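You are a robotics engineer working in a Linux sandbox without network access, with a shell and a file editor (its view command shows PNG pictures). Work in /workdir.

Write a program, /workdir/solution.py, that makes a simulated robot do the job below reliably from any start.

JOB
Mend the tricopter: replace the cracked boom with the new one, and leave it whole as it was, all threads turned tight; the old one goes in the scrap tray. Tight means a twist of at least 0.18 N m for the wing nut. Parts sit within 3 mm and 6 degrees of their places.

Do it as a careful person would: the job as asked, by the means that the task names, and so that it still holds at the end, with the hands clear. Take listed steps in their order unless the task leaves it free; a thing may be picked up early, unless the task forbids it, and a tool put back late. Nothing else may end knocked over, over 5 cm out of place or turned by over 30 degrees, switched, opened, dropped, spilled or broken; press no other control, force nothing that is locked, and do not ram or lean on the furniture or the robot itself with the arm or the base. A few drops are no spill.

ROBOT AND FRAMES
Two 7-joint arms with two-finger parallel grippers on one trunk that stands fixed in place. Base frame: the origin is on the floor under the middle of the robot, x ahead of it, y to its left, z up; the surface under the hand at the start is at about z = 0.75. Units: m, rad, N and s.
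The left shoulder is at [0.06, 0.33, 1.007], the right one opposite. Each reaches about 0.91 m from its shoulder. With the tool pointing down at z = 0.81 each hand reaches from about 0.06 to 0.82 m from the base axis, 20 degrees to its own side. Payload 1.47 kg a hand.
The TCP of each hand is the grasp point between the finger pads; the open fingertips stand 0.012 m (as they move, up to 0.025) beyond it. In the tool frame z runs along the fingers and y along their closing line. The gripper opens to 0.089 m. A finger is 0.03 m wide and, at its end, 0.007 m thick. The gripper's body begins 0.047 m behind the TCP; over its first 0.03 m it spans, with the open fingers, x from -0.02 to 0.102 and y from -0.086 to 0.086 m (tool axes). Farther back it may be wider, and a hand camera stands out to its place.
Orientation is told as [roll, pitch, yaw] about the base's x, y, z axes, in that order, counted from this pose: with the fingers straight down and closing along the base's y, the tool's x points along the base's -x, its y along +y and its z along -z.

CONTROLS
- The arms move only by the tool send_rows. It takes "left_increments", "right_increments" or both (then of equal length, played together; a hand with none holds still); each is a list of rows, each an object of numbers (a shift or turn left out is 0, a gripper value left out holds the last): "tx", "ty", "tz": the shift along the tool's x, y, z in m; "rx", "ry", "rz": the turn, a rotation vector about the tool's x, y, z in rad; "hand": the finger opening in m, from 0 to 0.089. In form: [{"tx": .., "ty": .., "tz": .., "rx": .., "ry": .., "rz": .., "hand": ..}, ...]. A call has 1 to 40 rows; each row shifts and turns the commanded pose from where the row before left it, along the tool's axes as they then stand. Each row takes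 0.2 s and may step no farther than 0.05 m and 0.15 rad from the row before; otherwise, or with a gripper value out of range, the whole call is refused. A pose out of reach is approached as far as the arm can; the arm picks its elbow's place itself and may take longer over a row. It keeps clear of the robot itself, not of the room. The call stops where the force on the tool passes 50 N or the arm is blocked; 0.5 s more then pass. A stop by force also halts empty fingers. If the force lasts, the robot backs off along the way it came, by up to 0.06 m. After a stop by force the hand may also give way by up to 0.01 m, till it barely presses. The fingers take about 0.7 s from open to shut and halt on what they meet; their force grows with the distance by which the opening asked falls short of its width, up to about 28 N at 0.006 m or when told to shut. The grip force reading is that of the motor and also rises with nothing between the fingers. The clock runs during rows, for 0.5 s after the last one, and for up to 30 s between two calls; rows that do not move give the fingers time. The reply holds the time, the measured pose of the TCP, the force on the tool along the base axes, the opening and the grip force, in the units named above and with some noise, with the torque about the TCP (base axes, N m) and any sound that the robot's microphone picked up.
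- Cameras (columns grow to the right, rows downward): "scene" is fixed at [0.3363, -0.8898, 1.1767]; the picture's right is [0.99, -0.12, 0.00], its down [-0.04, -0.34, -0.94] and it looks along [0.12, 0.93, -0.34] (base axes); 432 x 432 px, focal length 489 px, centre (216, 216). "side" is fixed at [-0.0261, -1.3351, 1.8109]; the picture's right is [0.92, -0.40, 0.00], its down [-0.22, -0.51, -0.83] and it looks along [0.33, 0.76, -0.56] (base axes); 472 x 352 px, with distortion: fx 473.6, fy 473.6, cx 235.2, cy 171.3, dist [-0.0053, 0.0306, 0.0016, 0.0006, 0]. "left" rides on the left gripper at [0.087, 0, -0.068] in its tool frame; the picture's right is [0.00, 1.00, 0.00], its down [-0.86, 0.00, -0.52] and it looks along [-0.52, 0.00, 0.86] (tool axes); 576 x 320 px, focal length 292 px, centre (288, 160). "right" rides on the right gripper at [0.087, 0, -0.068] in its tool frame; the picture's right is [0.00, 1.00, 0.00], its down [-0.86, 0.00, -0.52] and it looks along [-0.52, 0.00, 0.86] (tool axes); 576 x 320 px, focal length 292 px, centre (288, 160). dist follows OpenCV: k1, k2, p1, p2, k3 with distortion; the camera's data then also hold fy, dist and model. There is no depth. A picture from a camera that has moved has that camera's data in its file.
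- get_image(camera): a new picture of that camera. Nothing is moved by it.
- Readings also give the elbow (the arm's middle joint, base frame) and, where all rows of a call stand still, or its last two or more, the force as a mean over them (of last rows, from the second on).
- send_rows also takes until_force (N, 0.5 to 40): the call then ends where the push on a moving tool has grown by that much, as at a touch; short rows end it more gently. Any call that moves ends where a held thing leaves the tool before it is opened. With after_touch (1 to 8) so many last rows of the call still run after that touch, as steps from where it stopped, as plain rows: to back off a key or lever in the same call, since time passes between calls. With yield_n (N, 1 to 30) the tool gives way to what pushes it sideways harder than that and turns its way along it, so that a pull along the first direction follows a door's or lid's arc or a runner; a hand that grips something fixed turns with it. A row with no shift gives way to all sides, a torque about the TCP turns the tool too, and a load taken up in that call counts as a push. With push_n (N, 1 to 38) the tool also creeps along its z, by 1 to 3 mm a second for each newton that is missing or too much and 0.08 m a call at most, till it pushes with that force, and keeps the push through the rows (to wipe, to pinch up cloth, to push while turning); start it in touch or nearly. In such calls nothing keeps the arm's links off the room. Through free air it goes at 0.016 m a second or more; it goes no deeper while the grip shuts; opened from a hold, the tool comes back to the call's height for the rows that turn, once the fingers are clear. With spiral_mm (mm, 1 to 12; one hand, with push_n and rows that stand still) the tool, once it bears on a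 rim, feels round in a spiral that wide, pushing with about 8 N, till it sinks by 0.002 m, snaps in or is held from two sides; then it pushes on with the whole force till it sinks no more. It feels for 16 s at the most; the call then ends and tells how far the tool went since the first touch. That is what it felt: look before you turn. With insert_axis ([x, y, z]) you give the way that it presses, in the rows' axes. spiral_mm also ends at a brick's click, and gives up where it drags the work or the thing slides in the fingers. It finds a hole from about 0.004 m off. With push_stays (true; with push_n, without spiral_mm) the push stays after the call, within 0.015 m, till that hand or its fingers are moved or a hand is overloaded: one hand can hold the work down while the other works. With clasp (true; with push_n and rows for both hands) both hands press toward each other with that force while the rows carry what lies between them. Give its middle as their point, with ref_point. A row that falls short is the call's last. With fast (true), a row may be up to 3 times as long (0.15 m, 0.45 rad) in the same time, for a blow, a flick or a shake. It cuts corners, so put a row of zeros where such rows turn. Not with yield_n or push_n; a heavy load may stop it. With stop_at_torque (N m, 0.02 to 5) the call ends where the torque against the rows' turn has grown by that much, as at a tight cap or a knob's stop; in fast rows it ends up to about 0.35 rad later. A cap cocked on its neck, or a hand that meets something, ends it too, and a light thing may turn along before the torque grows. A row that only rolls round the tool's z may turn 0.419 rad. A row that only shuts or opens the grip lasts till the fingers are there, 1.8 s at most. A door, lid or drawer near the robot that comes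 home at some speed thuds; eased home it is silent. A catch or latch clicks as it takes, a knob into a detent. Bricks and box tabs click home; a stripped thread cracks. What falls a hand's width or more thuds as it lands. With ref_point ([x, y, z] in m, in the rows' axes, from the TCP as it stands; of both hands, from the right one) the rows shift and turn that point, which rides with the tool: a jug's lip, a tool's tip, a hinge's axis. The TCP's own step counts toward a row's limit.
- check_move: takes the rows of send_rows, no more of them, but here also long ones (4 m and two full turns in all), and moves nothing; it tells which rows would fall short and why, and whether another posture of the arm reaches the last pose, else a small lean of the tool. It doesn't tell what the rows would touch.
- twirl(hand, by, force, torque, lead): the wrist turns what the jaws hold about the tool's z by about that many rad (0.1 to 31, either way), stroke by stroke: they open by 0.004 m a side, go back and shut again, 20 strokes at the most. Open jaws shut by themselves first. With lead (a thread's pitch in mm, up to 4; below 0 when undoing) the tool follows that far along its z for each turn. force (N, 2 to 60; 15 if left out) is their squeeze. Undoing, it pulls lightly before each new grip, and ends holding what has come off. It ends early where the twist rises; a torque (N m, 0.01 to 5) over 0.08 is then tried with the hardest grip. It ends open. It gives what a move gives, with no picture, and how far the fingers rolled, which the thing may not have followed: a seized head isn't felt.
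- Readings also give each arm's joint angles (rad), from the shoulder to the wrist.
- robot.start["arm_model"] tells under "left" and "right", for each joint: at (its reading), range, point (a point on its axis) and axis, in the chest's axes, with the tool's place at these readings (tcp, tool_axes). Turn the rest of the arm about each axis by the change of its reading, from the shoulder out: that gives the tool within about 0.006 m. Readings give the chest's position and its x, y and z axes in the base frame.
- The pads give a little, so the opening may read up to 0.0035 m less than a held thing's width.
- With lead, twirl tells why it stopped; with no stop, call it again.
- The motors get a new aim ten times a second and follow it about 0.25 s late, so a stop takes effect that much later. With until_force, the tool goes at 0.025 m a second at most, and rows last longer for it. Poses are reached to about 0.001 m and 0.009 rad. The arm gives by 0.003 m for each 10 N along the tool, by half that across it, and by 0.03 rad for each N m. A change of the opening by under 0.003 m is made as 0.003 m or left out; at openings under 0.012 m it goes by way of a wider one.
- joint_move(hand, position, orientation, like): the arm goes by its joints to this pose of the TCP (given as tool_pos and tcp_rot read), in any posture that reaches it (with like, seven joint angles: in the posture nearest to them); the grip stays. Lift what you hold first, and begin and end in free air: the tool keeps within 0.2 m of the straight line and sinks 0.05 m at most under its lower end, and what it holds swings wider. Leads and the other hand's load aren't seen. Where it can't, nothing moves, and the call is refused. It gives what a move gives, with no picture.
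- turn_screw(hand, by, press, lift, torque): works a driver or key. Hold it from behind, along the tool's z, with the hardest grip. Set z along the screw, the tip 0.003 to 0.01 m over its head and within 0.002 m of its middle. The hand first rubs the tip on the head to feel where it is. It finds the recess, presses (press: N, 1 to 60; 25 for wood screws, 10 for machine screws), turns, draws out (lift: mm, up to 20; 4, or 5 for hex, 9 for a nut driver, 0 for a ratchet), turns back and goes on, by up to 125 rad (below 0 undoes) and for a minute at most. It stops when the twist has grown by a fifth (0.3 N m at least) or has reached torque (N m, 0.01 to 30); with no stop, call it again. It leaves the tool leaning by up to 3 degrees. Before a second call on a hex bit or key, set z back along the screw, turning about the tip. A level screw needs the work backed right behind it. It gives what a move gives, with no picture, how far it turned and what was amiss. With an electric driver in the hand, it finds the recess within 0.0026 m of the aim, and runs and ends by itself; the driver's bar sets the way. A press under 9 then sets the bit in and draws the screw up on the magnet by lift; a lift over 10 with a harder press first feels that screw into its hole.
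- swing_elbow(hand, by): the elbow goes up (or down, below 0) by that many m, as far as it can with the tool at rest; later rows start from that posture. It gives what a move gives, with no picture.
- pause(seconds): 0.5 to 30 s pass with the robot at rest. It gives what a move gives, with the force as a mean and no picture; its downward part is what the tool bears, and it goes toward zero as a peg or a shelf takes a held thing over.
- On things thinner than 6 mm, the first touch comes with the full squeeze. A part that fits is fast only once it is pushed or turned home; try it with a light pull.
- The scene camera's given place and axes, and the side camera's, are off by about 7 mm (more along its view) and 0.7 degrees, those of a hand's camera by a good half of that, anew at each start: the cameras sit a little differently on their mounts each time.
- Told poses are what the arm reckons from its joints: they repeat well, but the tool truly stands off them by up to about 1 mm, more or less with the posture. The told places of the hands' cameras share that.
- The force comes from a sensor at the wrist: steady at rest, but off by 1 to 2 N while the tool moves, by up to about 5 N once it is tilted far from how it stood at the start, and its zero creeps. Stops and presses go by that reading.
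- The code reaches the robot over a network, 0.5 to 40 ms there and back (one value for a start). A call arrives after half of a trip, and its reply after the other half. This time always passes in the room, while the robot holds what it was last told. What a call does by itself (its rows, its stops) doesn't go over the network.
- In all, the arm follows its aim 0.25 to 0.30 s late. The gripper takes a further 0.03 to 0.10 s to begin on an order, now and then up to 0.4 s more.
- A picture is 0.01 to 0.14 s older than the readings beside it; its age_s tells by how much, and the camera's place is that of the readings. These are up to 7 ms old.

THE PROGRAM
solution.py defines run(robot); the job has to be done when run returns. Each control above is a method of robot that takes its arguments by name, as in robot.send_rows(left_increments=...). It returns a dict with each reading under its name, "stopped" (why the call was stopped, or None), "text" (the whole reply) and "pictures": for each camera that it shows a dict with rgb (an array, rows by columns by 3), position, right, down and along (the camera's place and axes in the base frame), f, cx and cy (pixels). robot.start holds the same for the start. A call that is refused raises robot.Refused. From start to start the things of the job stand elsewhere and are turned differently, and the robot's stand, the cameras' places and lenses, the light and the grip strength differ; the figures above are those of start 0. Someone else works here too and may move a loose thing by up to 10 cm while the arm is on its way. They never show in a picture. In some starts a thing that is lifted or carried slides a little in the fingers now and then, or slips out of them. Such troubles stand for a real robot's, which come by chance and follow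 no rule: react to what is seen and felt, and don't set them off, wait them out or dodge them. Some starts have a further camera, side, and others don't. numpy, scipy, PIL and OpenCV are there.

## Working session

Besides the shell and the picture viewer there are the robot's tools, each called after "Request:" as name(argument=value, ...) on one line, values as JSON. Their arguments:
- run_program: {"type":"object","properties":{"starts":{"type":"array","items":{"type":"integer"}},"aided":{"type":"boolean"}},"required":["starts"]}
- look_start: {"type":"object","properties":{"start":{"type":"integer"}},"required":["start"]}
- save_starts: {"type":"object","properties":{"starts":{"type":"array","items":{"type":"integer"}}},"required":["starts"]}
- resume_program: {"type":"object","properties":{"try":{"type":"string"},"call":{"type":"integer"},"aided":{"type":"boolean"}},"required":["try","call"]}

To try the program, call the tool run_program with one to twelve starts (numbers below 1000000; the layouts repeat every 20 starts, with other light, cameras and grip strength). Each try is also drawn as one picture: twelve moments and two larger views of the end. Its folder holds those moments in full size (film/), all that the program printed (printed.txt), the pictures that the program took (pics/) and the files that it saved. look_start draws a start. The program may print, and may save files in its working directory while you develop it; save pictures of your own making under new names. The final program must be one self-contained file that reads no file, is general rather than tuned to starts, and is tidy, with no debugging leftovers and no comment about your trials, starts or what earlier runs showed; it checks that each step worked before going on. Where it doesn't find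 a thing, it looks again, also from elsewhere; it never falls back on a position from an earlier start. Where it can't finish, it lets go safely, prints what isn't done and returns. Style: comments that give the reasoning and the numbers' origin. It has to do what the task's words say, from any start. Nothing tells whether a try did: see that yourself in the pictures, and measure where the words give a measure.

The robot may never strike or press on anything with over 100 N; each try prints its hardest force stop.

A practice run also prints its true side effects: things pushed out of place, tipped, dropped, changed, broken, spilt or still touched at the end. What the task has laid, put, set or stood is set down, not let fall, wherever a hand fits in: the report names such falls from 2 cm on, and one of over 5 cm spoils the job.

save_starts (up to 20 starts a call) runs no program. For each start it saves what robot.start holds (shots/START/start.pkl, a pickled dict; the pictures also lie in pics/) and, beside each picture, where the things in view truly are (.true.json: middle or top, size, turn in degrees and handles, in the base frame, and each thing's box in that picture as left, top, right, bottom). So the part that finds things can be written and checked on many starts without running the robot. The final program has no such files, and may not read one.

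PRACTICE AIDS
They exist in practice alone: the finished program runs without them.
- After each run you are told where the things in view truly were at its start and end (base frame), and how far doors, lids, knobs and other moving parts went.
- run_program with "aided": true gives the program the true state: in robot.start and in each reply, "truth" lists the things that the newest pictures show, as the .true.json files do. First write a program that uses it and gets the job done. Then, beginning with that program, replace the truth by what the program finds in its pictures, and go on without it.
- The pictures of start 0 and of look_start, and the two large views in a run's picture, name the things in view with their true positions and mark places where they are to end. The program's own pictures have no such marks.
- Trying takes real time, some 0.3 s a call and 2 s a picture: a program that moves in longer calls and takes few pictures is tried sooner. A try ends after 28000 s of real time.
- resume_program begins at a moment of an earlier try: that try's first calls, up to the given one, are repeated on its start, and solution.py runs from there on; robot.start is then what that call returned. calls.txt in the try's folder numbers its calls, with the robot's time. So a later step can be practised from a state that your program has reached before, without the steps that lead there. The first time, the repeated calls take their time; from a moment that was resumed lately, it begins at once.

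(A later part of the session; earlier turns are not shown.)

```bash
cd /workdir && cat see.py
```

```text
import math
from collections import namedtuple

import cv2
import numpy as np
from scipy import ndimage
from scipy.optimize import least_squares
from scipy.spatial.transform import Rotation

# ---------------------------------------------------------------- frames

FLIP = np.diag([-1.0, 1.0, -1.0])      # tool axes at roll = pitch = yaw = 0
UP = np.array([0.0, 0.0, 1.0])
THIRD = 2 * math.pi / 3


def wrap(angle, period=2 * math.pi):
    return (angle + period / 2) % period - period / 2


def heading(yaw):
    return np.array([math.cos(yaw), math.sin(yaw), 0.0])


def at(p, z):
    return np.array([p[0], p[1], z], float)


def apart(a, b):
    return math.hypot(a[0] - b[0], a[1] - b[1])


def frame(p, yaw=0.0, pitch=0.0, roll=0.0):
    T = np.eye(4)
    T[:3, :3] = Rotation.from_euler('xyz', [roll, pitch, yaw]).as_matrix()
    T[:3, 3] = p
    return T


def place(T, points):
    return np.asarray(points, float) @ T[:3, :3].T + T[:3, 3]


def origin(T):
    return T[:3, 3].copy()


def yaw_of(T):
    return math.atan2(T[1, 0], T[0, 0])


def shifted(T, shift):
    return frame(shift) @ T


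def raised(T, z):
    return shifted(T, (z - T[2, 3]) * UP)


def relative(A, B):
    return np.linalg.inv(A) @ B


def nudged(T, x):
    """T shifted over the table by x[0], x[1] and turned about the vertical by x[2]."""
    c, s = math.cos(x[2]), math.sin(x[2])
    N = T.copy()
    N[:2, :3] = np.array([[c, -s], [s, c]]) @ T[:2, :3]
    N[:2, 3] += x[:2]
    return N


def box(xs, ys, zs):
    return np.array([(x, y, z) for x in xs for y in ys for z in zs], float)


def ring(radius, z, n, x=0.0, phase=0.0):
    a = phase + np.arange(n) * 2 * math.pi / n
    return np.stack([x + radius * np.cos(a), radius * np.sin(a), np.full(n, float(z))], 1)


def drum(radius, zs, n=16, x=0.0, phase=0.0):
    return np.vstack([ring(radius, z, n, x, phase) for z in zs])


# ---------------------------------------------------------------- the parts

PLATE = drum(0.050, (0.0, 0.006), 6, phase=math.pi / 6)
PIN_R = 0.021
WOOD = box((-0.009, 0.074), (-0.006, 0.006), (0.006, 0.018))
TAIL = box((0.074, 0.125), (-0.006, 0.006), (0.006, 0.018))
NECK = box((0.074, 0.099), (-0.006, 0.006), (0.006, 0.022))
MOTOR = drum(0.014, (0.019, 0.038), 12, x=0.111)
FOOT = box((0.099, 0.123), (-0.017, 0.017), (0.0, 0.006))
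BOOM = (WOOD, NECK, MOTOR, FOOT)
RIVET = np.array([0.0, 0.0, 0.018])
DISC = drum(0.0275, (0.0, 0.012))
DOTS = ring(0.0198, 0.012, 6)
TRAY = box((-0.1, 0.1), (-0.05, 0.05), (0.0, 0.03))
TRAY_WALLS = [box((-0.1, 0.1), (0.046 * s, 0.05 * s), (0.0, 0.03)) for s in (-1, 1)] + \
    [box((0.096 * s, 0.1 * s), (-0.05, 0.05), (0.0, 0.03)) for s in (-1, 1)]
BATTERY = place(frame((0, 0, 0), -THIRD / 2), box((0.046, 0.1), (-0.02, 0.02), (0.0, 0.032)))
BATTERY_TOP = place(frame((0, 0, 0), -THIRD / 2), box(np.arange(0.05, 0.1, 0.004), (-0.01, 0, 0.01), (0.028,)))
GUIDES = [place(frame((0, 0, 0), k * THIRD), box((0.012, 0.05), (-0.01, 0.01), (0.0, 0.013))) for k in range(3)]
HUB = [PLATE, BATTERY, drum(0.004, (0.0, 0.038), 8), *GUIDES]


def lying(side):
    """A boom on its side rests on its inner end, the foot's edge and the motor."""
    return frame((0, 0, 0.006), 0, -0.085) @ frame((0, 0, 0), roll=side * 1.66) @ frame((0, 0, -0.012))


# ---------------------------------------------------------------- pictures

CLIPPED = 249
CELL = 0.005
GRID = np.stack(np.meshgrid(np.arange(0.1, 1.05, CELL), np.arange(-0.8, 0.7, CELL), [0.0], indexing='ij'), -1)[:, :, 0]


def depth(mask):
    return cv2.distanceTransform(np.pad(mask, 1).astype(np.uint8), cv2.DIST_L2, 5)[1:-1, 1:-1] * CELL


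def morph(mask, kind, size):
    return cv2.morphologyEx(mask.astype(np.uint8), kind, np.ones((size, size))) > 0


def local_mean(layer, mask, sigma, default):
    def spread(a):
        small = cv2.GaussianBlur(cv2.resize(np.float32(a), None, fx=0.125, fy=0.125, interpolation=cv2.INTER_AREA), (0, 0), sigma / 8)
        return cv2.resize(small, layer.shape[::-1])
    return (spread(layer * mask) + 0.01 * default) / (spread(mask) + 0.01)


class View:
    def __init__(self, picture, mount, gap):
        self.f = picture['f']
        self.centre = np.array([picture['cx'], picture['cy']])
        self.told = np.array(picture['position']), np.array([picture[k] for k in ('right', 'down', 'along')]).T
        self.remount(mount)
        rgb = np.array(picture['rgb'], np.float32)
        self.open = ~self.fingers(gap, rgb.shape[:2])
        r, g, b = rgb.transpose(2, 0, 1)
        greenish = (g > r) & (g > 1.05 * b) & (g > 50) & (g < CLIPPED)
        tint = np.median(rgb[greenish] / g[greenish, None], 0) if greenish.sum() > 2000 else np.float32([0.87, 1.0, 0.81])
        blown = r >= CLIPPED
        self.glare = np.minimum(r, g) >= CLIPPED
        g[:] = np.where((g >= CLIPPED) & ~blown, np.maximum(g, r / tint[0]), g)
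        cloth = (abs(r - tint[0] * g) < 0.06 * g) & (abs(b - tint[2] * g) < 0.06 * g) & (g > 50) & self.open
        light = local_mean(g, cloth, 40, np.median(g[cloth]) if cloth.any() else 155)
        self.norm = rgb / (light[..., None] * tint * np.float32([1.2, 1.0, 1.09]))
        r, g, b = cv2.GaussianBlur(self.norm, (0, 0), 0.7).transpose(2, 0, 1) + 0.01
        yellowish = blown & (b < 0.85 * g)
        r = np.where(blown, np.maximum(r, g), r)
        sat, hue = (r - b) / r, (g - b) / np.maximum(r - b, 1e-3)
        green = (g - r) / np.maximum(g, 0.3) / 0.167
        self.table = (green > 0.55) & (abs(b / g - 0.917) < 0.1) & (g > 0.33)
        vivid = (r - b > 0.1) | yellowish
        self.wood = (vivid & (sat > 0.2) & (hue > 0.46) & (hue < 0.95)) | (yellowish & (g > 0.9))
        self.red = vivid & ((sat > 0.42) | blown & (sat > 0.25)) & (hue <= 0.04 + 0.2 * sat)
        self.orange = (vivid & (sat > 0.42) & (hue <= 0.46) | yellowish & (g < 1.1)) & ~self.red
        self.purple = (b > 1.35 * g) & (r > 1.1 * g) & (b > 0.3)
        plain = ~(self.table | vivid | self.purple | self.glare) & self.open
        self.dark = plain & (g < 0.6)
        self.pale = plain & (g > 0.45) & (abs(green) < 0.55)
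        self.timber = self.wood | self.glare
        self.washed_out = np.mean(light * tint[0] > 0.85 * CLIPPED)

    def remount(self, mount):
        p, axes = self.told
        self.eye = p + axes @ mount[:3]
        self.axes = axes @ Rotation.from_rotvec(mount[3:]).as_matrix()

    def fingers(self, gap, shape):
        axes = np.array([[0.0, 1.0, 0.0], [-0.8559, 0.0, -0.5172], [-0.5172, 0.0, 0.8559]]).T
        mask = np.zeros(shape, np.uint8)
        for s in (-1, 1):
            inner = gap / 2 - 0.003
            for part in (box((-0.018, 0.018), (s * inner, s * (inner + 0.021)), (-0.04, fingertip(gap) + 0.003)),
                         box((-0.018, 0.018), (s * inner, s * (inner + 0.036)), (-0.045, fingertip(gap) - 0.03))):
                q = (part - (0.087, 0.0, -0.068)) @ axes
                uv = self.centre + self.f * q[:, :2] / q[:, 2:]
                cv2.fillConvexPoly(mask, cv2.convexHull(uv.astype(np.int32)), 1)
        return mask > 0

    def pixels(self, points):
        q = (np.asarray(points) - self.eye) @ self.axes
        return self.centre + self.f * q[..., :2] / np.maximum(q[..., 2:], 0.02)

    def onto(self, uv, z):
        d = (np.asarray(uv, float) - self.centre) / self.f
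        d = np.concatenate([d, np.ones_like(d[..., :1])], -1) @ self.axes.T
        return self.eye + d * (z - self.eye[2]) / np.minimum(d[..., 2:], -0.05)

    def sample(self, layer, uv, border=cv2.BORDER_CONSTANT):
        uv = np.asarray(uv, np.float32)
        flat = uv.reshape(-1, uv.shape[-2], 2)
        out = cv2.remap(np.asarray(layer, np.float32), flat[..., 0], flat[..., 1], cv2.INTER_LINEAR, borderMode=border)
        return out.reshape(uv.shape[:-1])

    def share(self, layer, points):
        return float(self.sample(layer, self.pixels(points)).mean())

    def on_table(self, points):
        return self.share(self.table & self.open, points) / max(0.25, self.share(self.open, points))

    def patch(self, centre, half, step):
        s = np.arange(-round(half / step), round(half / step) + 1) * step
        points = np.stack([*np.meshgrid(centre[0] + s, centre[1] + s), np.full((len(s), len(s)), centre[2])], -1)
        return points, self.pixels(points)

    def plan(self, layer, z):
        return self.sample(layer, self.pixels(GRID + z * UP))

    def hull(self, points):
        uv = self.pixels(points)
        return uv, cv2.convexHull(uv.astype(np.float32), returnPoints=False)[:, 0]


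def fingertip(gap):
    swing = 0.0355 - (0.089 - gap) / 2
    return math.sqrt(0.055 ** 2 - swing ** 2) - 0.030


def blobs(mask, least):
    n, labels, stats, _ = cv2.connectedComponentsWithStats(mask.astype(np.uint8))
    return [np.argwhere(labels == i)[:, ::-1] for i in range(1, n) if stats[i, cv2.CC_STAT_AREA] >= least]


class Evidence:
    """A map of +1 for and -1 against a part, ready to be summed over outlines."""

    def __init__(self, view, weight):
        self.view = view
        padded = np.pad(np.asarray(weight, np.float32), 1)
        self.sums = np.cumsum(padded, 1)

    def polygon(self, uv):
        step = np.roll(uv, -1, 0) - uv
        n = int(min(60, max(3, np.abs(step[:, 1]).max() / 2)))
        t = (np.arange(n)[:, None] + 0.5) / n
        rim = uv[:, None] + t * step[:, None] + (0.5, 1.0)
        return float(self.view.sample(self.sums, rim, cv2.BORDER_REPLICATE).mean(1) @ step[:, 1])

    def __call__(self, points):
        uv, hull = self.view.hull(points)
        return self.polygon(uv[hull])


def climb(score, start, steps, rounds, move=nudged):
    """Pattern search: try a step each way in each direction, halve the steps when none helps."""
    x, steps = np.zeros(len(steps)), np.diag(steps)
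    best = score(start)
    for _ in range(rounds):
        for _ in range(25):
            before = best
            for step in (*steps, *-steps):
                value = score(move(start, x + step))
                if value > best + 1e-6:
                    best, x = value, x + step
            if best == before:
                break
        steps = steps / 2
    return best, move(start, x)


def edges(view, layer, corners, T, reach, contrast, keep):
    uv, hull = view.hull(place(T, corners))
    points, normals = [], []
    for a, b in zip(hull, np.roll(hull, -1)):
        side = uv[b] - uv[a]
        n = int(min(60, np.linalg.norm(side) / 3))
        if n > 2:
            t = (np.arange(1, n - 1)[:, None] + 0.5) / n
            points.append(corners[a] + t * (corners[b] - corners[a]))
            normals.append(np.tile(np.array([side[1], -side[0]]) / np.linalg.norm(side), (len(t), 1)))
    if not points:
        return np.zeros((0, 3)), np.zeros((0, 2)), np.zeros((0, 2))
    points, normals = np.vstack(points), np.vstack(normals)
    uv = view.pixels(place(T, points))
    s = np.arange(-reach - 3, reach + 3.1, 0.5)
    profile = view.sample(layer, uv[:, None] + s[:, None] * normals[:, None])
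    fall = profile[:, :-6] - profile[:, 6:]
    peak = fall[:, 3:-3].argmax(1) + 3
    top = fall[np.arange(len(fall)), peak]
    weight = np.clip(fall - 0.6 * top[:, None], 1e-9, None) * (abs(np.arange(fall.shape[1]) - peak[:, None]) <= 4)
    found = uv + (weight @ s[3:-3] / weight.sum(1))[:, None] * normals
    inside = (np.abs(found - view.centre) < view.centre - 5).all(1)
    good = (top > contrast) & inside & keep(points, found, normals)
    return points[good], normals[good], found[good]


def edge_misses(view, T, found):
    points, normals, uv = found
    return ((view.pixels(place(T, points)) - uv) * normals).sum(1)


def solve(misses, x, scale=0.01):
    return least_squares(misses, x, x_scale=scale, loss='cauchy', f_scale=0.7).x


def outline(view, T, parts, border=0):
    mask = np.zeros(np.add(view.table.shape, 2 * border), np.uint8)
    for part in parts:
        uv, hull = view.hull(place(T, part))
        cv2.fillConvexPoly(mask, np.round(np.clip(uv[hull], -2000, 2000) + border).astype(np.int32), 1)
    return mask > 0


def filled(view, layer, T, parts):
    mask = outline(view, T, parts) & view.open
    return (layer & mask).sum() / max(1, mask.sum())


def shown(view, T, parts):
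    return (outline(view, T, parts) & view.open).sum() / max(1, outline(view, T, parts, 300).sum())


def snugness(view, T, parts, margin=0.008):
    """Overlap of a part's outline with what is not table near it."""
    mask = outline(view, T, parts)
    near = morph(mask, cv2.MORPH_DILATE, 2 * round(margin * view.f / np.linalg.norm(view.eye - origin(T))) + 1)
    mask, thing = mask & view.open, ~view.table & view.open & near
    return (mask & thing).sum() / max(1, (mask | thing).sum())


# ---- clamp disc

def find_dots(view, near):
    points, uv = view.patch(near, 0.042, 0.0004)
    red = cv2.GaussianBlur(view.sample(view.norm[..., 0] + view.norm[..., 1], uv), (0, 0), 1.0)
    orange = view.sample(view.orange, uv)
    shifts = [(round(10 * math.sin(a)), round(10 * math.cos(a))) for a in np.arange(12) * math.pi / 6]
    around = np.min([np.roll(red, s, (0, 1)) for s in shifts], 0)
    within = np.min([np.roll(orange, s, (0, 1)) for s in shifts], 0) > 0.5
    dip = cv2.GaussianBlur(np.clip(1 - red / np.maximum(around, 0.1), 0, 0.3) * within, (0, 0), 2.0)
    dots = []
    for i, j in np.argwhere((dip == cv2.dilate(dip, np.ones((9, 9)))) & (dip > 0.03)):
        if 8 < min(i, j) and max(i, j) < len(red) - 9:
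            window = np.s_[i - 8:i + 9, j - 8:j + 9]
            weight = around[i, j] - red[window]
            weight = np.clip(weight - 0.35 * weight.max(), 1e-9, None)
            dots.append((weight[..., None] * points[window]).sum((0, 1)) / weight.sum())
    dots = np.array(dots)
    best = (3.0, None)
    for a in dots:
        for b in dots:
            for steps in (1, 2, 3):
                chord, half = b - a, steps * math.pi / 6
                c = (a + b) / 2 + np.cross(UP, chord) / 2 / math.tan(half)
                if abs(apart(a, c) / DOTS[0, 0] - 1) > 0.2 or apart(c, near) > 0.016:
                    continue
                T = frame(c - (0, 0, DOTS[0, 2]), math.atan2(a[1] - c[1], a[0] - c[0]))
                gaps = np.linalg.norm(place(T, ring(apart(a, c), DOTS[0, 2], 6))[:, None] - dots, axis=2)
                hit = gaps.min(1) < 0.0025
                score = hit.sum() - 100 * gaps.min(1)[hit].sum()
                if score > best[0]:
                    best = score, (T, DOTS[hit], view.pixels(dots[gaps.argmin(1)[hit]]))
    return best[1]


def orange_spots(view, z):
    """Middles of the orange patches that have the disc's size if they lie at height z."""
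    found = []
    for blob in blobs(cv2.morphologyEx(view.orange.astype(np.uint8), cv2.MORPH_OPEN, np.ones((3, 3))), 120):
        (x, y), radius = cv2.minEnclosingCircle(view.onto(blob, z)[:, :2].astype(np.float32) * 1000)
        if 20 < radius < 42:
            found.append(np.array([x / 1000, y / 1000, z]))
    return found


def find_disc(view, z, prior=None):
    """The disc lying flat with its underside at z: (pose, dots of the model, their pixels)."""
< truncated lines 374-396 >
...apart."""
    u = heading(yaw_of(T))
    v = np.cross(UP, u)
    return nudged(T, [*(x[0] * u + (x[1] - 0.055 * x[2]) * v)[:2], x[2]])


def boom_quality(view, T):
    if shown(view, T, BOOM) < 0.8 or filled(view, view.timber, T, [WOOD]) < 0.15 or filled(view, view.red, T, BOOM) > 0.15:
        return 0.0
    colours = filled(view, view.timber | view.pale | view.red, T, [WOOD]) + filled(view, view.dark, T, [NECK, MOTOR, FOOT])
    return snugness(view, T, BOOM) * min(1.0, 0.4 + 0.5 * colours)


def find_booms(view, z, wanted=lambda p: True):
    """Booms that stand or lie at height z, as (snugness, pose), the best first."""
    score, found = boom_score(view), []
    sticks = blobs(morph(view.timber | view.red, cv2.MORPH_CLOSE, 5), 60) + blobs(morph(view.open & ~view.table, cv2.MORPH_OPEN, 3), 200)
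    for blob in sticks:
        points = view.onto(blob, z + 0.015)
        middle = points.mean(0)
        spread, axes = np.linalg.eigh(np.cov(points[:, :2].T))
        length, width = np.sqrt(12 * np.maximum(spread[::-1], 0))
        if not (0.028 < length < 0.21 and width < 0.07 and length > 1.8 * width and wanted(middle)) or \
                view.share(view.table, at(middle, z) + ring(0.05, 0, 24)) < 0.2:
            continue
        tries = []
        for yaw in math.atan2(axes[1, 1], axes[0, 1]) + np.array([0, math.pi]):
            for rest in (np.eye(4), lying(1), lying(-1)):
                seeds = [frame(at(middle - s * heading(yaw), z), yaw) @ rest for s in np.arange(0.0, 0.1, 0.008)]
                tries.append(climb(score, max(seeds, key=score), (0.004, 0.004, 0.06), 4, boom_nudged))
        _, T = max(tries, key=lambda t: t[0])
        found.append((boom_quality(view, T), T))
    return sorted(found, key=lambda f: -f[0])


def upright(T):
    return T[2, 2] > 0.9


def find_rivet(view, T, half=0.006):
    """Pixel of the rivet: a spot 4 mm wide that differs from the even, wooden ring round it."""
    step = 0.00025
    points, uv = view.patch(place(T, RIVET), half + 0.004, step)
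    colour = np.stack([view.sample(view.norm[..., c], uv) for c in range(3)], -1)
    r = np.hypot(*np.meshgrid(*[np.arange(-16, 17) * step] * 2))

    def mean(layer, kernel):
        return cv2.filter2D(layer, -1, np.float32(kernel / kernel.sum()))
    rim, core = abs(r - 0.0035) < 0.0004, r < 0.0018
    around = mean(colour, rim)
    uneven = np.sqrt(np.abs(mean(colour ** 2, rim) - around ** 2).sum(2))
    differs = np.sqrt(np.abs(mean(colour ** 2, core) - 2 * around * mean(colour, core) + around ** 2).sum(2))
    wooden = mean(view.sample(view.timber | (view.pale & (view.norm[..., 0] > 0.85)), uv), rim) > 0.8
    score = ((differs - 2 * uneven) * wooden / (around[..., 0] + 0.1))[16:-16, 16:-16]
    if score.max() < 0.08:
        return None
    i, j = np.array(np.unravel_index(score.argmax(), score.shape)) + 16
    window = np.s_[i - 16:i + 17, j - 16:j + 17]
    weight = np.clip(np.linalg.norm(colour[window] - around[i, j], axis=2) / differs[i, j] - 0.25, 0, 0.4) * (r < 0.0032)
    return view.pixels((weight[..., None] * points[window]).sum((0, 1)) / weight.sum())


def fit_boom(view, T):
    """An upright boom near T: its line by its outline, its place along that line by the rivet."""
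    _, T = climb(boom_score(view), T, (0.002, 0.002, 0.03), 4, boom_nudged)
    uv = find_rivet(view, T, 0.008)
    if uv is None:
        return None
    rivet, motor = view.onto(uv, T[2, 3] + RIVET[2]), place(T, (0.09, 0, 0))
    return frame(at(rivet, T[2, 3]), math.atan2(motor[1] - rivet[1], motor[0] - rivet[0]))


# ---- hub

def seat(hub, k=0):
    return hub @ frame((0, 0, 0), k * THIRD) @ frame((PIN_R, 0, 0))


def fit_hub(view, T):
    def keep(points, uv, normals):
        return (view.sample(view.table, uv + 4 * normals) > 0.5) & \
            (view.sample(view.dark | view.pale, uv - 3 * normals) > 0.5)
    x = np.zeros(3)
    for reach in (6, 3):
        found = edges(view, -view.norm[..., 1], PLATE, nudged(T, x), reach, 0.1, keep)
        x = solve(lambda x: np.r_[edge_misses(view, nudged(T, x), found), x / (0.01, 0.01, 0.2)], x)
    T = nudged(T, x)
    on_edge = found[0][abs(edge_misses(view, T, found)) < 1]
    sides = np.round(np.arctan2(on_edge[:, 1], on_edge[:, 0]) / (math.pi / 3)).astype(int) % 6
    if len(on_edge) < 15 or (np.bincount(sides) >= 3).sum() < 3:
        return None
    sixths = [T @ frame((0, 0, 0), k * math.pi / 3) for k in range(6)]
    purple = [view.share(view.purple, place(S, BATTERY_TOP)) for S in sixths]
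    return sixths[np.argmax(purple)] if max(purple) > purple[0] + 0.15 else T


def stick(first, last):
    return np.linspace((first, 0, 0.017), (last, 0, 0.017), 30)


def cracked(view, T):
    return view.share(view.red, place(T, stick(0.015, 0.07))) > 0.06


def taken(view, T):
    flanks = np.vstack([stick(0.04, 0.07) + (0, y, -0.005) for y in (-0.018, 0.018)])
    return view.share(view.timber | view.red | view.pale, place(T, stick(0.03, 0.07))) > 0.5 and \
        filled(view, view.wood, T, [WOOD]) > 0.12 and view.on_table(place(T, flanks)) > 0.3


def find_hub(view, z, prior=None):
    wood = Evidence(view, 1.0 * (view.timber | view.red) + 0.6 * view.pale - view.table - view.purple)
    plate = Evidence(view, 1.0 * (view.open & ~view.table) - view.table)

    def score(T):
        return plate(place(T, PLATE)) + sum(wood(place(seat(T, k), WOOD)) for k in range(3))
    inside = depth(morph(view.plan(view.open & ~(view.table | view.red | view.purple), z + 0.01) > 0.5, cv2.MORPH_CLOSE, 5))
    while inside.max() > 0.028:
        middle = GRID[np.unravel_index(inside.argmax(), inside.shape)]
        inside[np.linalg.norm(GRID - middle, axis=2) < 0.08] = 0
        if view.share(view.table, at(middle, z) + ring(0.085, 0, 36)) < 0.25:
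            continue
        tries = [climb(score, frame(at(middle, z), yaw), (0.008, 0.008, 0.1), 2) for yaw in np.arange(6) * THIRD / 6]
        _, T = climb(score, max(tries, key=lambda t: t[0])[1], (0.002, 0.002, 0.03), 3)
        if snugness(view, T, [PLATE] + [place(seat(np.eye(4), k), WOOD) for k in range(3)]) < 0.55:
            continue
        seats = [k for k in range(3) if taken(view, seat(T, k))]
        if prior is not None and len(seats) >= 2:
            return frame(origin(T), yaw_of(prior) + wrap(yaw_of(T) - yaw_of(prior), THIRD))
        taped = [k for k in seats if cracked(view, seat(T, k))]
        if len(seats) >= 2 and len(taped) == 1:
            return frame(origin(T), yaw_of(T) + taped[0] * THIRD)
    return None


# ---- tray

def find_tray(view, z, prior=None):
    evidence = Evidence(view, 1.0 * view.red - view.table)

    def score(T):
        return evidence(place(T, TRAY)) - (0 if prior is None else 2000 * apart(origin(T), origin(prior)))
    seeds = [] if prior is None else [prior]
    for blob in blobs(view.red, 600):
        middle = view.onto(blob, z + 0.02).mean(0)
        seeds += [frame(at(middle, z), yaw) for yaw in np.arange(4) * math.pi / 4]
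    if not seeds:
        return None
    _, T = max((climb(score, T, (0.02, 0.02, 0.2), 5) for T in seeds), key=lambda t: t[0])
    fits = snugness(view, T, [TRAY], 0.015) > 0.75 and filled(view, view.red, T, [TRAY]) > 0.5
    return T if fits and shown(view, T, [TRAY]) > (0.5 if prior is None else 0.2) else None


# ---- wing nut

def prism(outline, shift):
    """Faces of a convex outline drawn out along shift, each as (corners, outward normal)."""
    sides = [np.array([a, b, b + shift, a + shift]) for a, b in zip(outline, np.roll(outline, -1, 0))]
    middle, faces = outline.mean(0) + shift / 2, []
    for face in (outline, outline + shift, *sides):
        normal = np.cross(face[1] - face[0], face[2] - face[1])
        faces.append((face, normal * np.sign(normal @ (face[0] - middle)) / np.linalg.norm(normal)))
    return faces


WING = np.array([(7, -2, 3.5), (12.5, -2, 7), (17.6, -2, 13), (17.6, -2, 19.5), (14, -2, 22), (10, -2, 20), (6.7, -2, 12.5)]) / 1000
NUT_SOLIDS = [prism(ring(0.0083, 0, 12), 0.0115 * UP)] + [prism(WING * (side, 1, 1), np.array([0, 0.004, 0])) for side in (-1, 1)]
NUT = np.vstack([face for solid in NUT_SOLIDS for face, _ in solid[:2]])


def greyness(view):
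    r, g, b = view.norm.transpose(2, 0, 1) + 0.01
    grey = np.clip(np.minimum(1.25 - 1.5 * (g - r) / g / 0.167, (0.68 - (r - b) / r) / 0.4), 0, 1)
    bright = np.clip((np.minimum(r * 1.2, b * 1.09) - 1.25) / 0.15, 0, 1)
    return np.maximum(np.maximum(grey * ~view.wood, bright) * ~view.purple, view.glare) * view.open


def nut_picture(view, T, corner, size):
    canvas = np.zeros((3 * size, 3 * size), np.uint8)
    eye = (view.eye - origin(T)) @ T[:3, :3]
    for solid in sorted(NUT_SOLIDS, key=lambda s: -np.linalg.norm(s[0][0].mean(0) - eye)):
        for face, normal in solid:
            ray = face[0] - eye
            if ray @ normal < 0:
                skyward = (ray - 2 * (ray @ normal) * normal) @ T[2, :3] > 0
                inward = normal[0] * face[0, 0] < -0.003 and upright(T)
                uv = (view.pixels(place(T, face)) - corner) * 3 + 1
                cv2.fillConvexPoly(canvas, np.round(uv * 16).astype(np.int32), 255 * int(skyward or inward), shift=4)
    return cv2.resize(canvas, (size, size), interpolation=cv2.INTER_AREA) / 255


def fit_nut(view, grey, seeds):
    uv = np.vstack([view.pixels(place(T, NUT)) for T in seeds])
    corner, size = np.floor(uv.min(0) - 12).astype(int), min(200, int(np.ptp(uv, axis=0).max()) + 24)
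    seen = cv2.warpAffine(grey, np.float32([[1, 0, -corner[0]], [0, 1, -corner[1]]]), (size, size))

    def score(T):
        drawn = cv2.GaussianBlur(nut_picture(view, T, corner, size), (0, 0), 0.8)
        return float((drawn * (2 * seen - drawn)).sum())
    tries = [climb(score, T, (0.002, 0.002, 0.15), 2) for T in sorted(seeds, key=score)[-max(3, len(seeds) // 12):]]
    _, T = climb(score, max(tries, key=lambda t: t[0])[1], (0.0005, 0.0005, 0.04), 3)
    uv, hull = view.hull(place(T, NUT))
    near = cv2.fillConvexPoly(np.zeros((size, size), np.uint8), (uv[hull] - corner).astype(np.int32), 1)
    drawn = nut_picture(view, T, corner, size)
    either = np.maximum(drawn, seen) * morph(near, cv2.MORPH_DILATE, 7)
    return np.minimum(drawn, seen).sum() / max(1.0, either.sum()), T


def standing_nuts(p):
    return [frame(p, yaw) for yaw in np.arange(12) * math.pi / 12]


def lying_nuts(p):
    on_side = frame((0, -0.011, 0.008), roll=-math.pi / 2)
    rests = [on_side @ frame((0, 0, 0), roll) for roll in (0, 0.35, -0.35)] + [frame((0, -0.011, 0.013), roll=-2.11)]
    return [frame(p, yaw) @ rest for yaw in np.arange(18) * math.pi / 9 for rest in rests]


def bored(view, T):
    rim, bore = (np.median(view.sample(view.norm[..., 1], view.pixels(place(T, ring(r, 0.0115, 16))))) for r in (0.0062, 0.002))
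    return bore < 0.8 * rim


def find_nut(view, z, prior=None, wanted=lambda p: True):
    grey = greyness(view)

    def merit(fit):
        quality, T = fit
        around = at(place(T, (0, 0, 0.011)), z + 0.01) + ring(0.024, 0, 24)
        if view.share(view.open, place(T, NUT)) < 0.9 or view.on_table(around) < 0.65 or \
                filled(view, view.dark, T, [solid[0][0] for solid in NUT_SOLIDS] if not upright(T) else [NUT_SOLIDS[0][1][0]]) > 0.45:
            return 0.0
        return quality - 0.17 * (upright(T) and not bored(view, T))
    if prior is not None:
        fit = fit_nut(view, grey, [prior])
        if merit(fit) > 0.68:
            return fit[1]
    found = []
    for blob in blobs(morph((grey > 0.6) & (view.norm[..., 1] > 0.45), cv2.MORPH_CLOSE, 3), 25):
        points = view.onto(blob, z + 0.012)
        middle = at(np.median(points, 0), z)
        if 0.012 < np.ptp(points, axis=0).max() < 0.05 and wanted(middle) and view.on_table(middle + ring(0.03, 0.01, 24)) > 0.55:
            found += [fit_nut(view, grey, seeds(middle)) for seeds in (standing_nuts, lying_nuts)]
    best = max(found, key=merit, default=None)
    return best[1] if found and merit(best) > 0.62 else None


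# ---- a part in any pose

def relief(pieces, points):
    step = points[0, 1, 0] - points[0, 0, 0]
    heights = points[..., 2].copy()
    for piece in pieces:
        corners = np.round((piece[:, :2] - points[0, 0, :2]) / step).astype(np.int32)
        covered = cv2.fillConvexPoly(np.zeros(heights.shape, np.uint8), cv2.convexHull(corners), 1)
        heights = np.maximum(heights, covered * piece[:, 2].max())
    return heights


def carve(views, masks, points, floor):
    space = points + np.arange(0.003, 0.065, 0.002)[:, None, None, None] * UP
    votes = sum(view.sample(1.0 * mask - 0.75 * (view.open & ~mask), view.pixels(space)) for view, mask in zip(views, masks))
    labels, _ = ndimage.label((votes > 1.9) & (space[..., 2] > floor + 0.002))
    for label in np.argsort(-np.bincount(labels.ravel())[1:])[:6] + 1:
        body = labels == label
        body[abs(np.arange(len(body)) - body.sum((1, 2)).argmax()) > 6] = False
        sure = body & (votes > 2.9)
        yield space[sure if sure.sum() > 0.15 * body.sum() else body]


def sticks_through(bodies, views, masks):
    whole = box((-0.067, 0.067), (-0.006, 0.006), (-0.006, 0.006))
    evidence = [Evidence(view, 1.2 * mask - 0.2 * view.open - 0.8 * view.table) for view, mask in zip(views, masks)]
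    for spots in (body for body in bodies if len(body) > 100):
        axis = np.linalg.eigh(np.cov(spots[:, :2].T))[1][:, 1]
        _, T = climb(lambda T: sum(weigh(place(T, whole)) for weigh in evidence),
                     frame(spots.mean(0), math.atan2(axis[1], axis[0])), (0.02, 0.004, 0.004, 0.1, 0.15), 4,
                     lambda T, x: T @ frame(x[:3], *x[3:]))
        if np.median([filled(view, mask, T, [whole]) for view, mask in zip(views, masks)]) > 0.5:
            yield place(T, box(np.arange(-0.066, 0.067, 0.002), (-0.006, 0.006), (0.0, 0.004)))


def pinch_for(spots, widest, points, floor):
    middle, best = spots.mean(0), (-np.inf, None, None)
    reach = max(0.008, np.linalg.norm(spots - middle, axis=1).max() - 0.014)
    for yaw in np.arange(18) * math.pi / 18:
        axes = frame((0, 0, 0), yaw)[:3, :2]
        (u, v), (x, y) = ((spots - middle) @ axes).T, np.moveaxis((points - middle) @ axes, -1, 0)
        for along in np.linspace(-reach, reach, 13):
            between = abs(u - along) < 0.015
            if between.sum() < 20 or np.ptp(v[between]) > widest:
                continue
            across, half, height = (v[between].max() + v[between].min()) / 2, np.ptp(v[between]) / 2, spots[between, 2].mean()
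            swept = (abs(x - along) < 0.018) & (abs(abs(y - across) - half - 0.007) < 0.01)
            tips = max(floor[swept].max(initial=0) + 0.002, height - 0.014)
            merit = min(height - tips, 0.008) - 0.3 * half - 0.1 * abs(along)
            if tips < height and merit > best[0]:
                best = merit, frame(at(middle + axes @ (along, across), tips), yaw), 2 * half + 0.013
    return best[1:]
```

```bash
cd /workdir && sed -n 368,400p see.py; cat arm.py
```

```text
            found.append(np.array([x / 1000, y / 1000, z]))
    return found


def find_disc(view, z, prior=None):
    """The disc lying flat with its underside at z: (pose, dots of the model, their pixels)."""
    for near in orange_spots(view, z + 0.01) + ([] if prior is None else [origin(prior)]):
        found = find_dots(view, at(near, z + DOTS[0, 2]))
        if found:
            T, dots, uv = found
            T = nudged(T, solve(lambda x: (view.pixels(place(nudged(T, x), dots)) - uv).ravel(), np.zeros(3)))
            return T, dots, uv
    return None


# ---- booms

def boom_score(view):
    wood = Evidence(view, 1.0 * (view.timber | view.red) + 0.6 * view.pale - (view.table | view.purple | view.orange & ~view.wood) - 0.4 * view.dark)
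    black = Evidence(view, 0.4 * view.open + 0.5 * view.dark - 1.4 * (view.table | view.purple))

    def score(T):
        middle = 0.6 * black(place(T, NECK)) if upright(T) else 0.6 * wood(place(T, TAIL))
        return wood(place(T, WOOD)) + middle + 0.8 * black(place(T, MOTOR)) + 0.4 * black(place(T, FOOT))
    return score


def boom_nudged(T, x):
    """Along and across the boom, turning about its middle, which keeps the search's directions apart."""
    u = heading(yaw_of(T))
    v = np.cross(UP, u)
    return nudged(T, [*(x[0] * u + (x[1] - 0.055 * x[2]) * v)[:2], x[2]])



# ---------------------------------------------------------------- the arms

class Mishap(Exception):
    """A step went wrong; it can be begun again after a new look."""


class Slip(Mishap):
    pass


ROW_KEYS = ('tx', 'ty', 'tz', 'rx', 'ry', 'rz')
UPPER_ARM, FOREARM = 0.298, 0.351
WRIST_OUT, WRIST_UP = 0.076, 0.247


def corner(a, b, opposite):
    return math.acos(np.clip((a * a + b * b - opposite * opposite) / (2 * a * b), -1, 1))


def angles(T):
    return Rotation.from_matrix(T[:3, :3]).as_euler('xyz')


def turn_between(A, B):
    return Rotation.from_matrix(relative(A, B)[:3, :3]).magnitude()


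class Arm:
    def __init__(self, robot, side):
        self.robot, self.side = robot, side
        self.sign = 1 if side == 'left' else -1
        start = robot.start
        self.shoulder = start['chest position'] + start['arm_model'][side]['point'][0] @ np.array(start['chest axes'])
        self.mount = np.zeros(6)
        self.width = None
        self.resting = side == 'right'
        self.stuck = False
        self.read(start)
        self.aim = self.pose

    def read(self, reply):
        side = self.side
        roll, pitch, yaw = reply[side + '_tcp_rot']
        self.pose = frame(reply[side + '_tool_pos'], yaw, pitch, roll)
        self.force = np.array(reply.get(side + '_mean force', reply[side + '_wrist_force']))
        self.twist = reply[side + '_wrist_torque'][2]
        self.gap = reply[side + '_finger_gap']
        self.joints = reply[side + '_joint angles']
        self.wrist = self.joints[6]

    def look(self):
        views = []
        while not views or (len(views) < 3 and views[-1].washed_out > 0.04):
            views.append(View(self.robot.get_image(camera=self.side)['pictures'][self.side], self.mount, self.gap))
        return min(views, key=lambda view: view.washed_out)

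    def bearing(self, p):
        return math.atan2(p[1] - self.shoulder[1], p[0] - self.shoulder[0])

    def wrist_at(self, p, yaw):
        return wrap(self.sign * (yaw - self.bearing(p)) - math.pi)

    def yaw_for(self, p, wrist):
        return self.bearing(p) + self.sign * (wrist + math.pi)

    def nearest_yaw(self, T, period, wrist):
        wanted = self.yaw_for(origin(T), wrist)
        return wanted + wrap(yaw_of(T) - wanted, period)

    def reach(self, z):
        return WRIST_OUT + math.sqrt((UPPER_ARM + FOREARM) ** 2 - (z + WRIST_UP - self.shoulder[2]) ** 2)

    def in_reach(self, p):
        out = np.clip(apart(p, self.shoulder), 0.25, self.reach(p[2]) - 0.02)
        return at(self.shoulder + out * heading(self.bearing(p)), p[2])

    def row(self, shift=(0, 0, 0), turn=(0, 0, 0)):
        shift, turn = np.round(shift, 4), np.round(turn, 4)
        step = frame(shift)
        step[:3, :3] = Rotation.from_rotvec(turn).as_matrix()
        self.aim = self.aim @ step
        return dict(zip(ROW_KEYS, map(float, [*FLIP @ shift, *FLIP @ turn])))

    def line(self, goal, step=0.04, turn=None):
        start, first = origin(self.aim), angles(self.aim)
        shift, change = origin(goal) - start, wrap(angles(goal) - first)
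        change[2] = change[2] if turn is None else turn
        n = max(1, math.ceil(max(np.linalg.norm(shift) / step, np.linalg.norm(change) / 0.14)))
        rows = []
        for t in np.arange(1, n + 1) / n:
            ahead = relative(self.aim, frame(start + t * shift, *(first + t * change)[::-1]))
            rows.append(self.row(origin(ahead), Rotation.from_matrix(ahead[:3, :3]).as_rotvec()))
        return rows

    def spin(self, angle, step=0.4):
        n = math.ceil(abs(angle) / step)
        return [self.row(turn=(0, 0, angle / n)) for _ in range(n)]

    def play(self, rows, **how):
        for i in range(0, len(rows), 40):
            reply = self.robot.send_rows(**{self.side + '_increments': rows[i:i + 40]}, **how)
            self.read(reply)
            if reply['stopped']:
                self.aim = self.pose
                break
        if self.width is not None and self.gap < self.width - 0.003:
            self.width = None
            raise Slip('it slipped out of the fingers')
        return reply['stopped']

    def winding(self, goal):
        short = wrap(yaw_of(goal) - yaw_of(self.aim))
        swing = self.bearing(origin(goal)) - self.bearing(origin(self.aim))

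        def end(turn):
            return abs(self.wrist + self.sign * (turn - swing))
        turns = [short + k * 2 * math.pi for k in (0, -1, 1)]
        if min(map(end, turns)) > 2.6:
            aim = self.aim
            for turn in sorted((t for t in turns if end(t) < 3.7), key=lambda t: end(t) + 0.1 * abs(t)):
                rows, self.aim = self.line(goal, 0.05, turn), aim
                rows = rows if len(rows) <= 40 else None
                if rows and 'every row is in reach' in self.robot.check_move(**{self.side + '_increments': rows})['text']:
                    return turn
        return min(turns, key=end)

    def twisted(self):
        return self.stuck or abs(self.joints[0]) > 1.7 or abs(self.joints[2]) > 1.5 or abs(self.joints[4]) > 1.5

    def lift_elbow(self):
        self.read(self.robot.swing_elbow(hand=self.side, by=0.3))

    def swing(self, goal, lean=0.0):
        p, (roll, pitch, yaw) = origin(goal), angles(goal)
        out, up = apart(p, self.shoulder) - WRIST_OUT, p[2] + WRIST_UP - self.shoulder[2]
        span = math.hypot(out, up)
        shoulder = math.atan2(out, up) - corner(UPPER_ARM, span, FOREARM) - 0.177
        elbow = 3.54 - corner(UPPER_ARM, FOREARM, span)
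        like = [-self.sign * self.bearing(p) - lean, shoulder, lean, elbow, 0, math.pi - shoulder - elbow, self.wrist_at(p, yaw)]
        reply = self.robot.joint_move(hand=self.side, position=p.tolist(), orientation=[roll, pitch, yaw], like=like)
        self.read(reply)
        self.aim, self.stuck = self.pose, False
        if reply['stopped']:
            raise Mishap('the arm was stopped: ' + reply['stopped'])

    def go(self, goal, step=0.04, gap=None, exact=False, **how):
        for _ in range(3):
            far = apart(origin(goal), origin(self.aim)) > 0.08 or turn_between(goal, self.aim) > 0.6
            rows = self.line(goal, step, self.winding(goal))
            if gap is not None:
                rows[0]['hand'] = gap
            stop = self.play(rows, **how)
            if stop:
                raise Mishap('the hand was stopped: ' + stop)
            miss, skew = np.linalg.norm(origin(goal) - origin(self.pose)), turn_between(goal, self.pose)
            if miss > 0.004 or skew > 0.04:
                self.lift_elbow()
                self.aim = self.pose
                continue
            if far:
                self.lift_elbow()
            if exact and (np.linalg.norm(origin(goal) - origin(self.pose)) > 0.0007 or skew > 0.008):
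                self.aim = self.pose
                self.play(self.line(goal))
            return
        self.stuck = True
        raise Mishap('the %s hand cannot reach there' % self.side)

    def by(self, shift):
        return shifted(self.aim, shift)

    def lower(self, z, force=3.0, slow=0.012):
        rows = self.line(raised(self.aim, z + slow), 0.005) if self.aim[2, 3] > z + slow + 0.001 else []
        rows += self.line(raised(self.aim, z), 0.001)
        return self.play(rows, until_force=force) is not None

    def rest(self):
        self.play([{}] * 4)
        return self.force

    def grip(self, width, squeeze=0.011):
        self.play([{'hand': max(0.0, width - squeeze)}])
        if abs(self.gap - width) > 0.003:
            raise Mishap('the fingers closed on %.0f mm instead of %.0f' % (1000 * self.gap, 1000 * width))
        self.width = self.gap

    def close_in(self):
        self.play([{'hand': float(gap)} for gap in np.arange(self.gap - 0.0035, 0.013, -0.0035)] + [{'hand': 0.0}])
        return self.gap > 0.002

    def release(self, gap):
        self.width = None
        self.play([{'hand': gap}])
```

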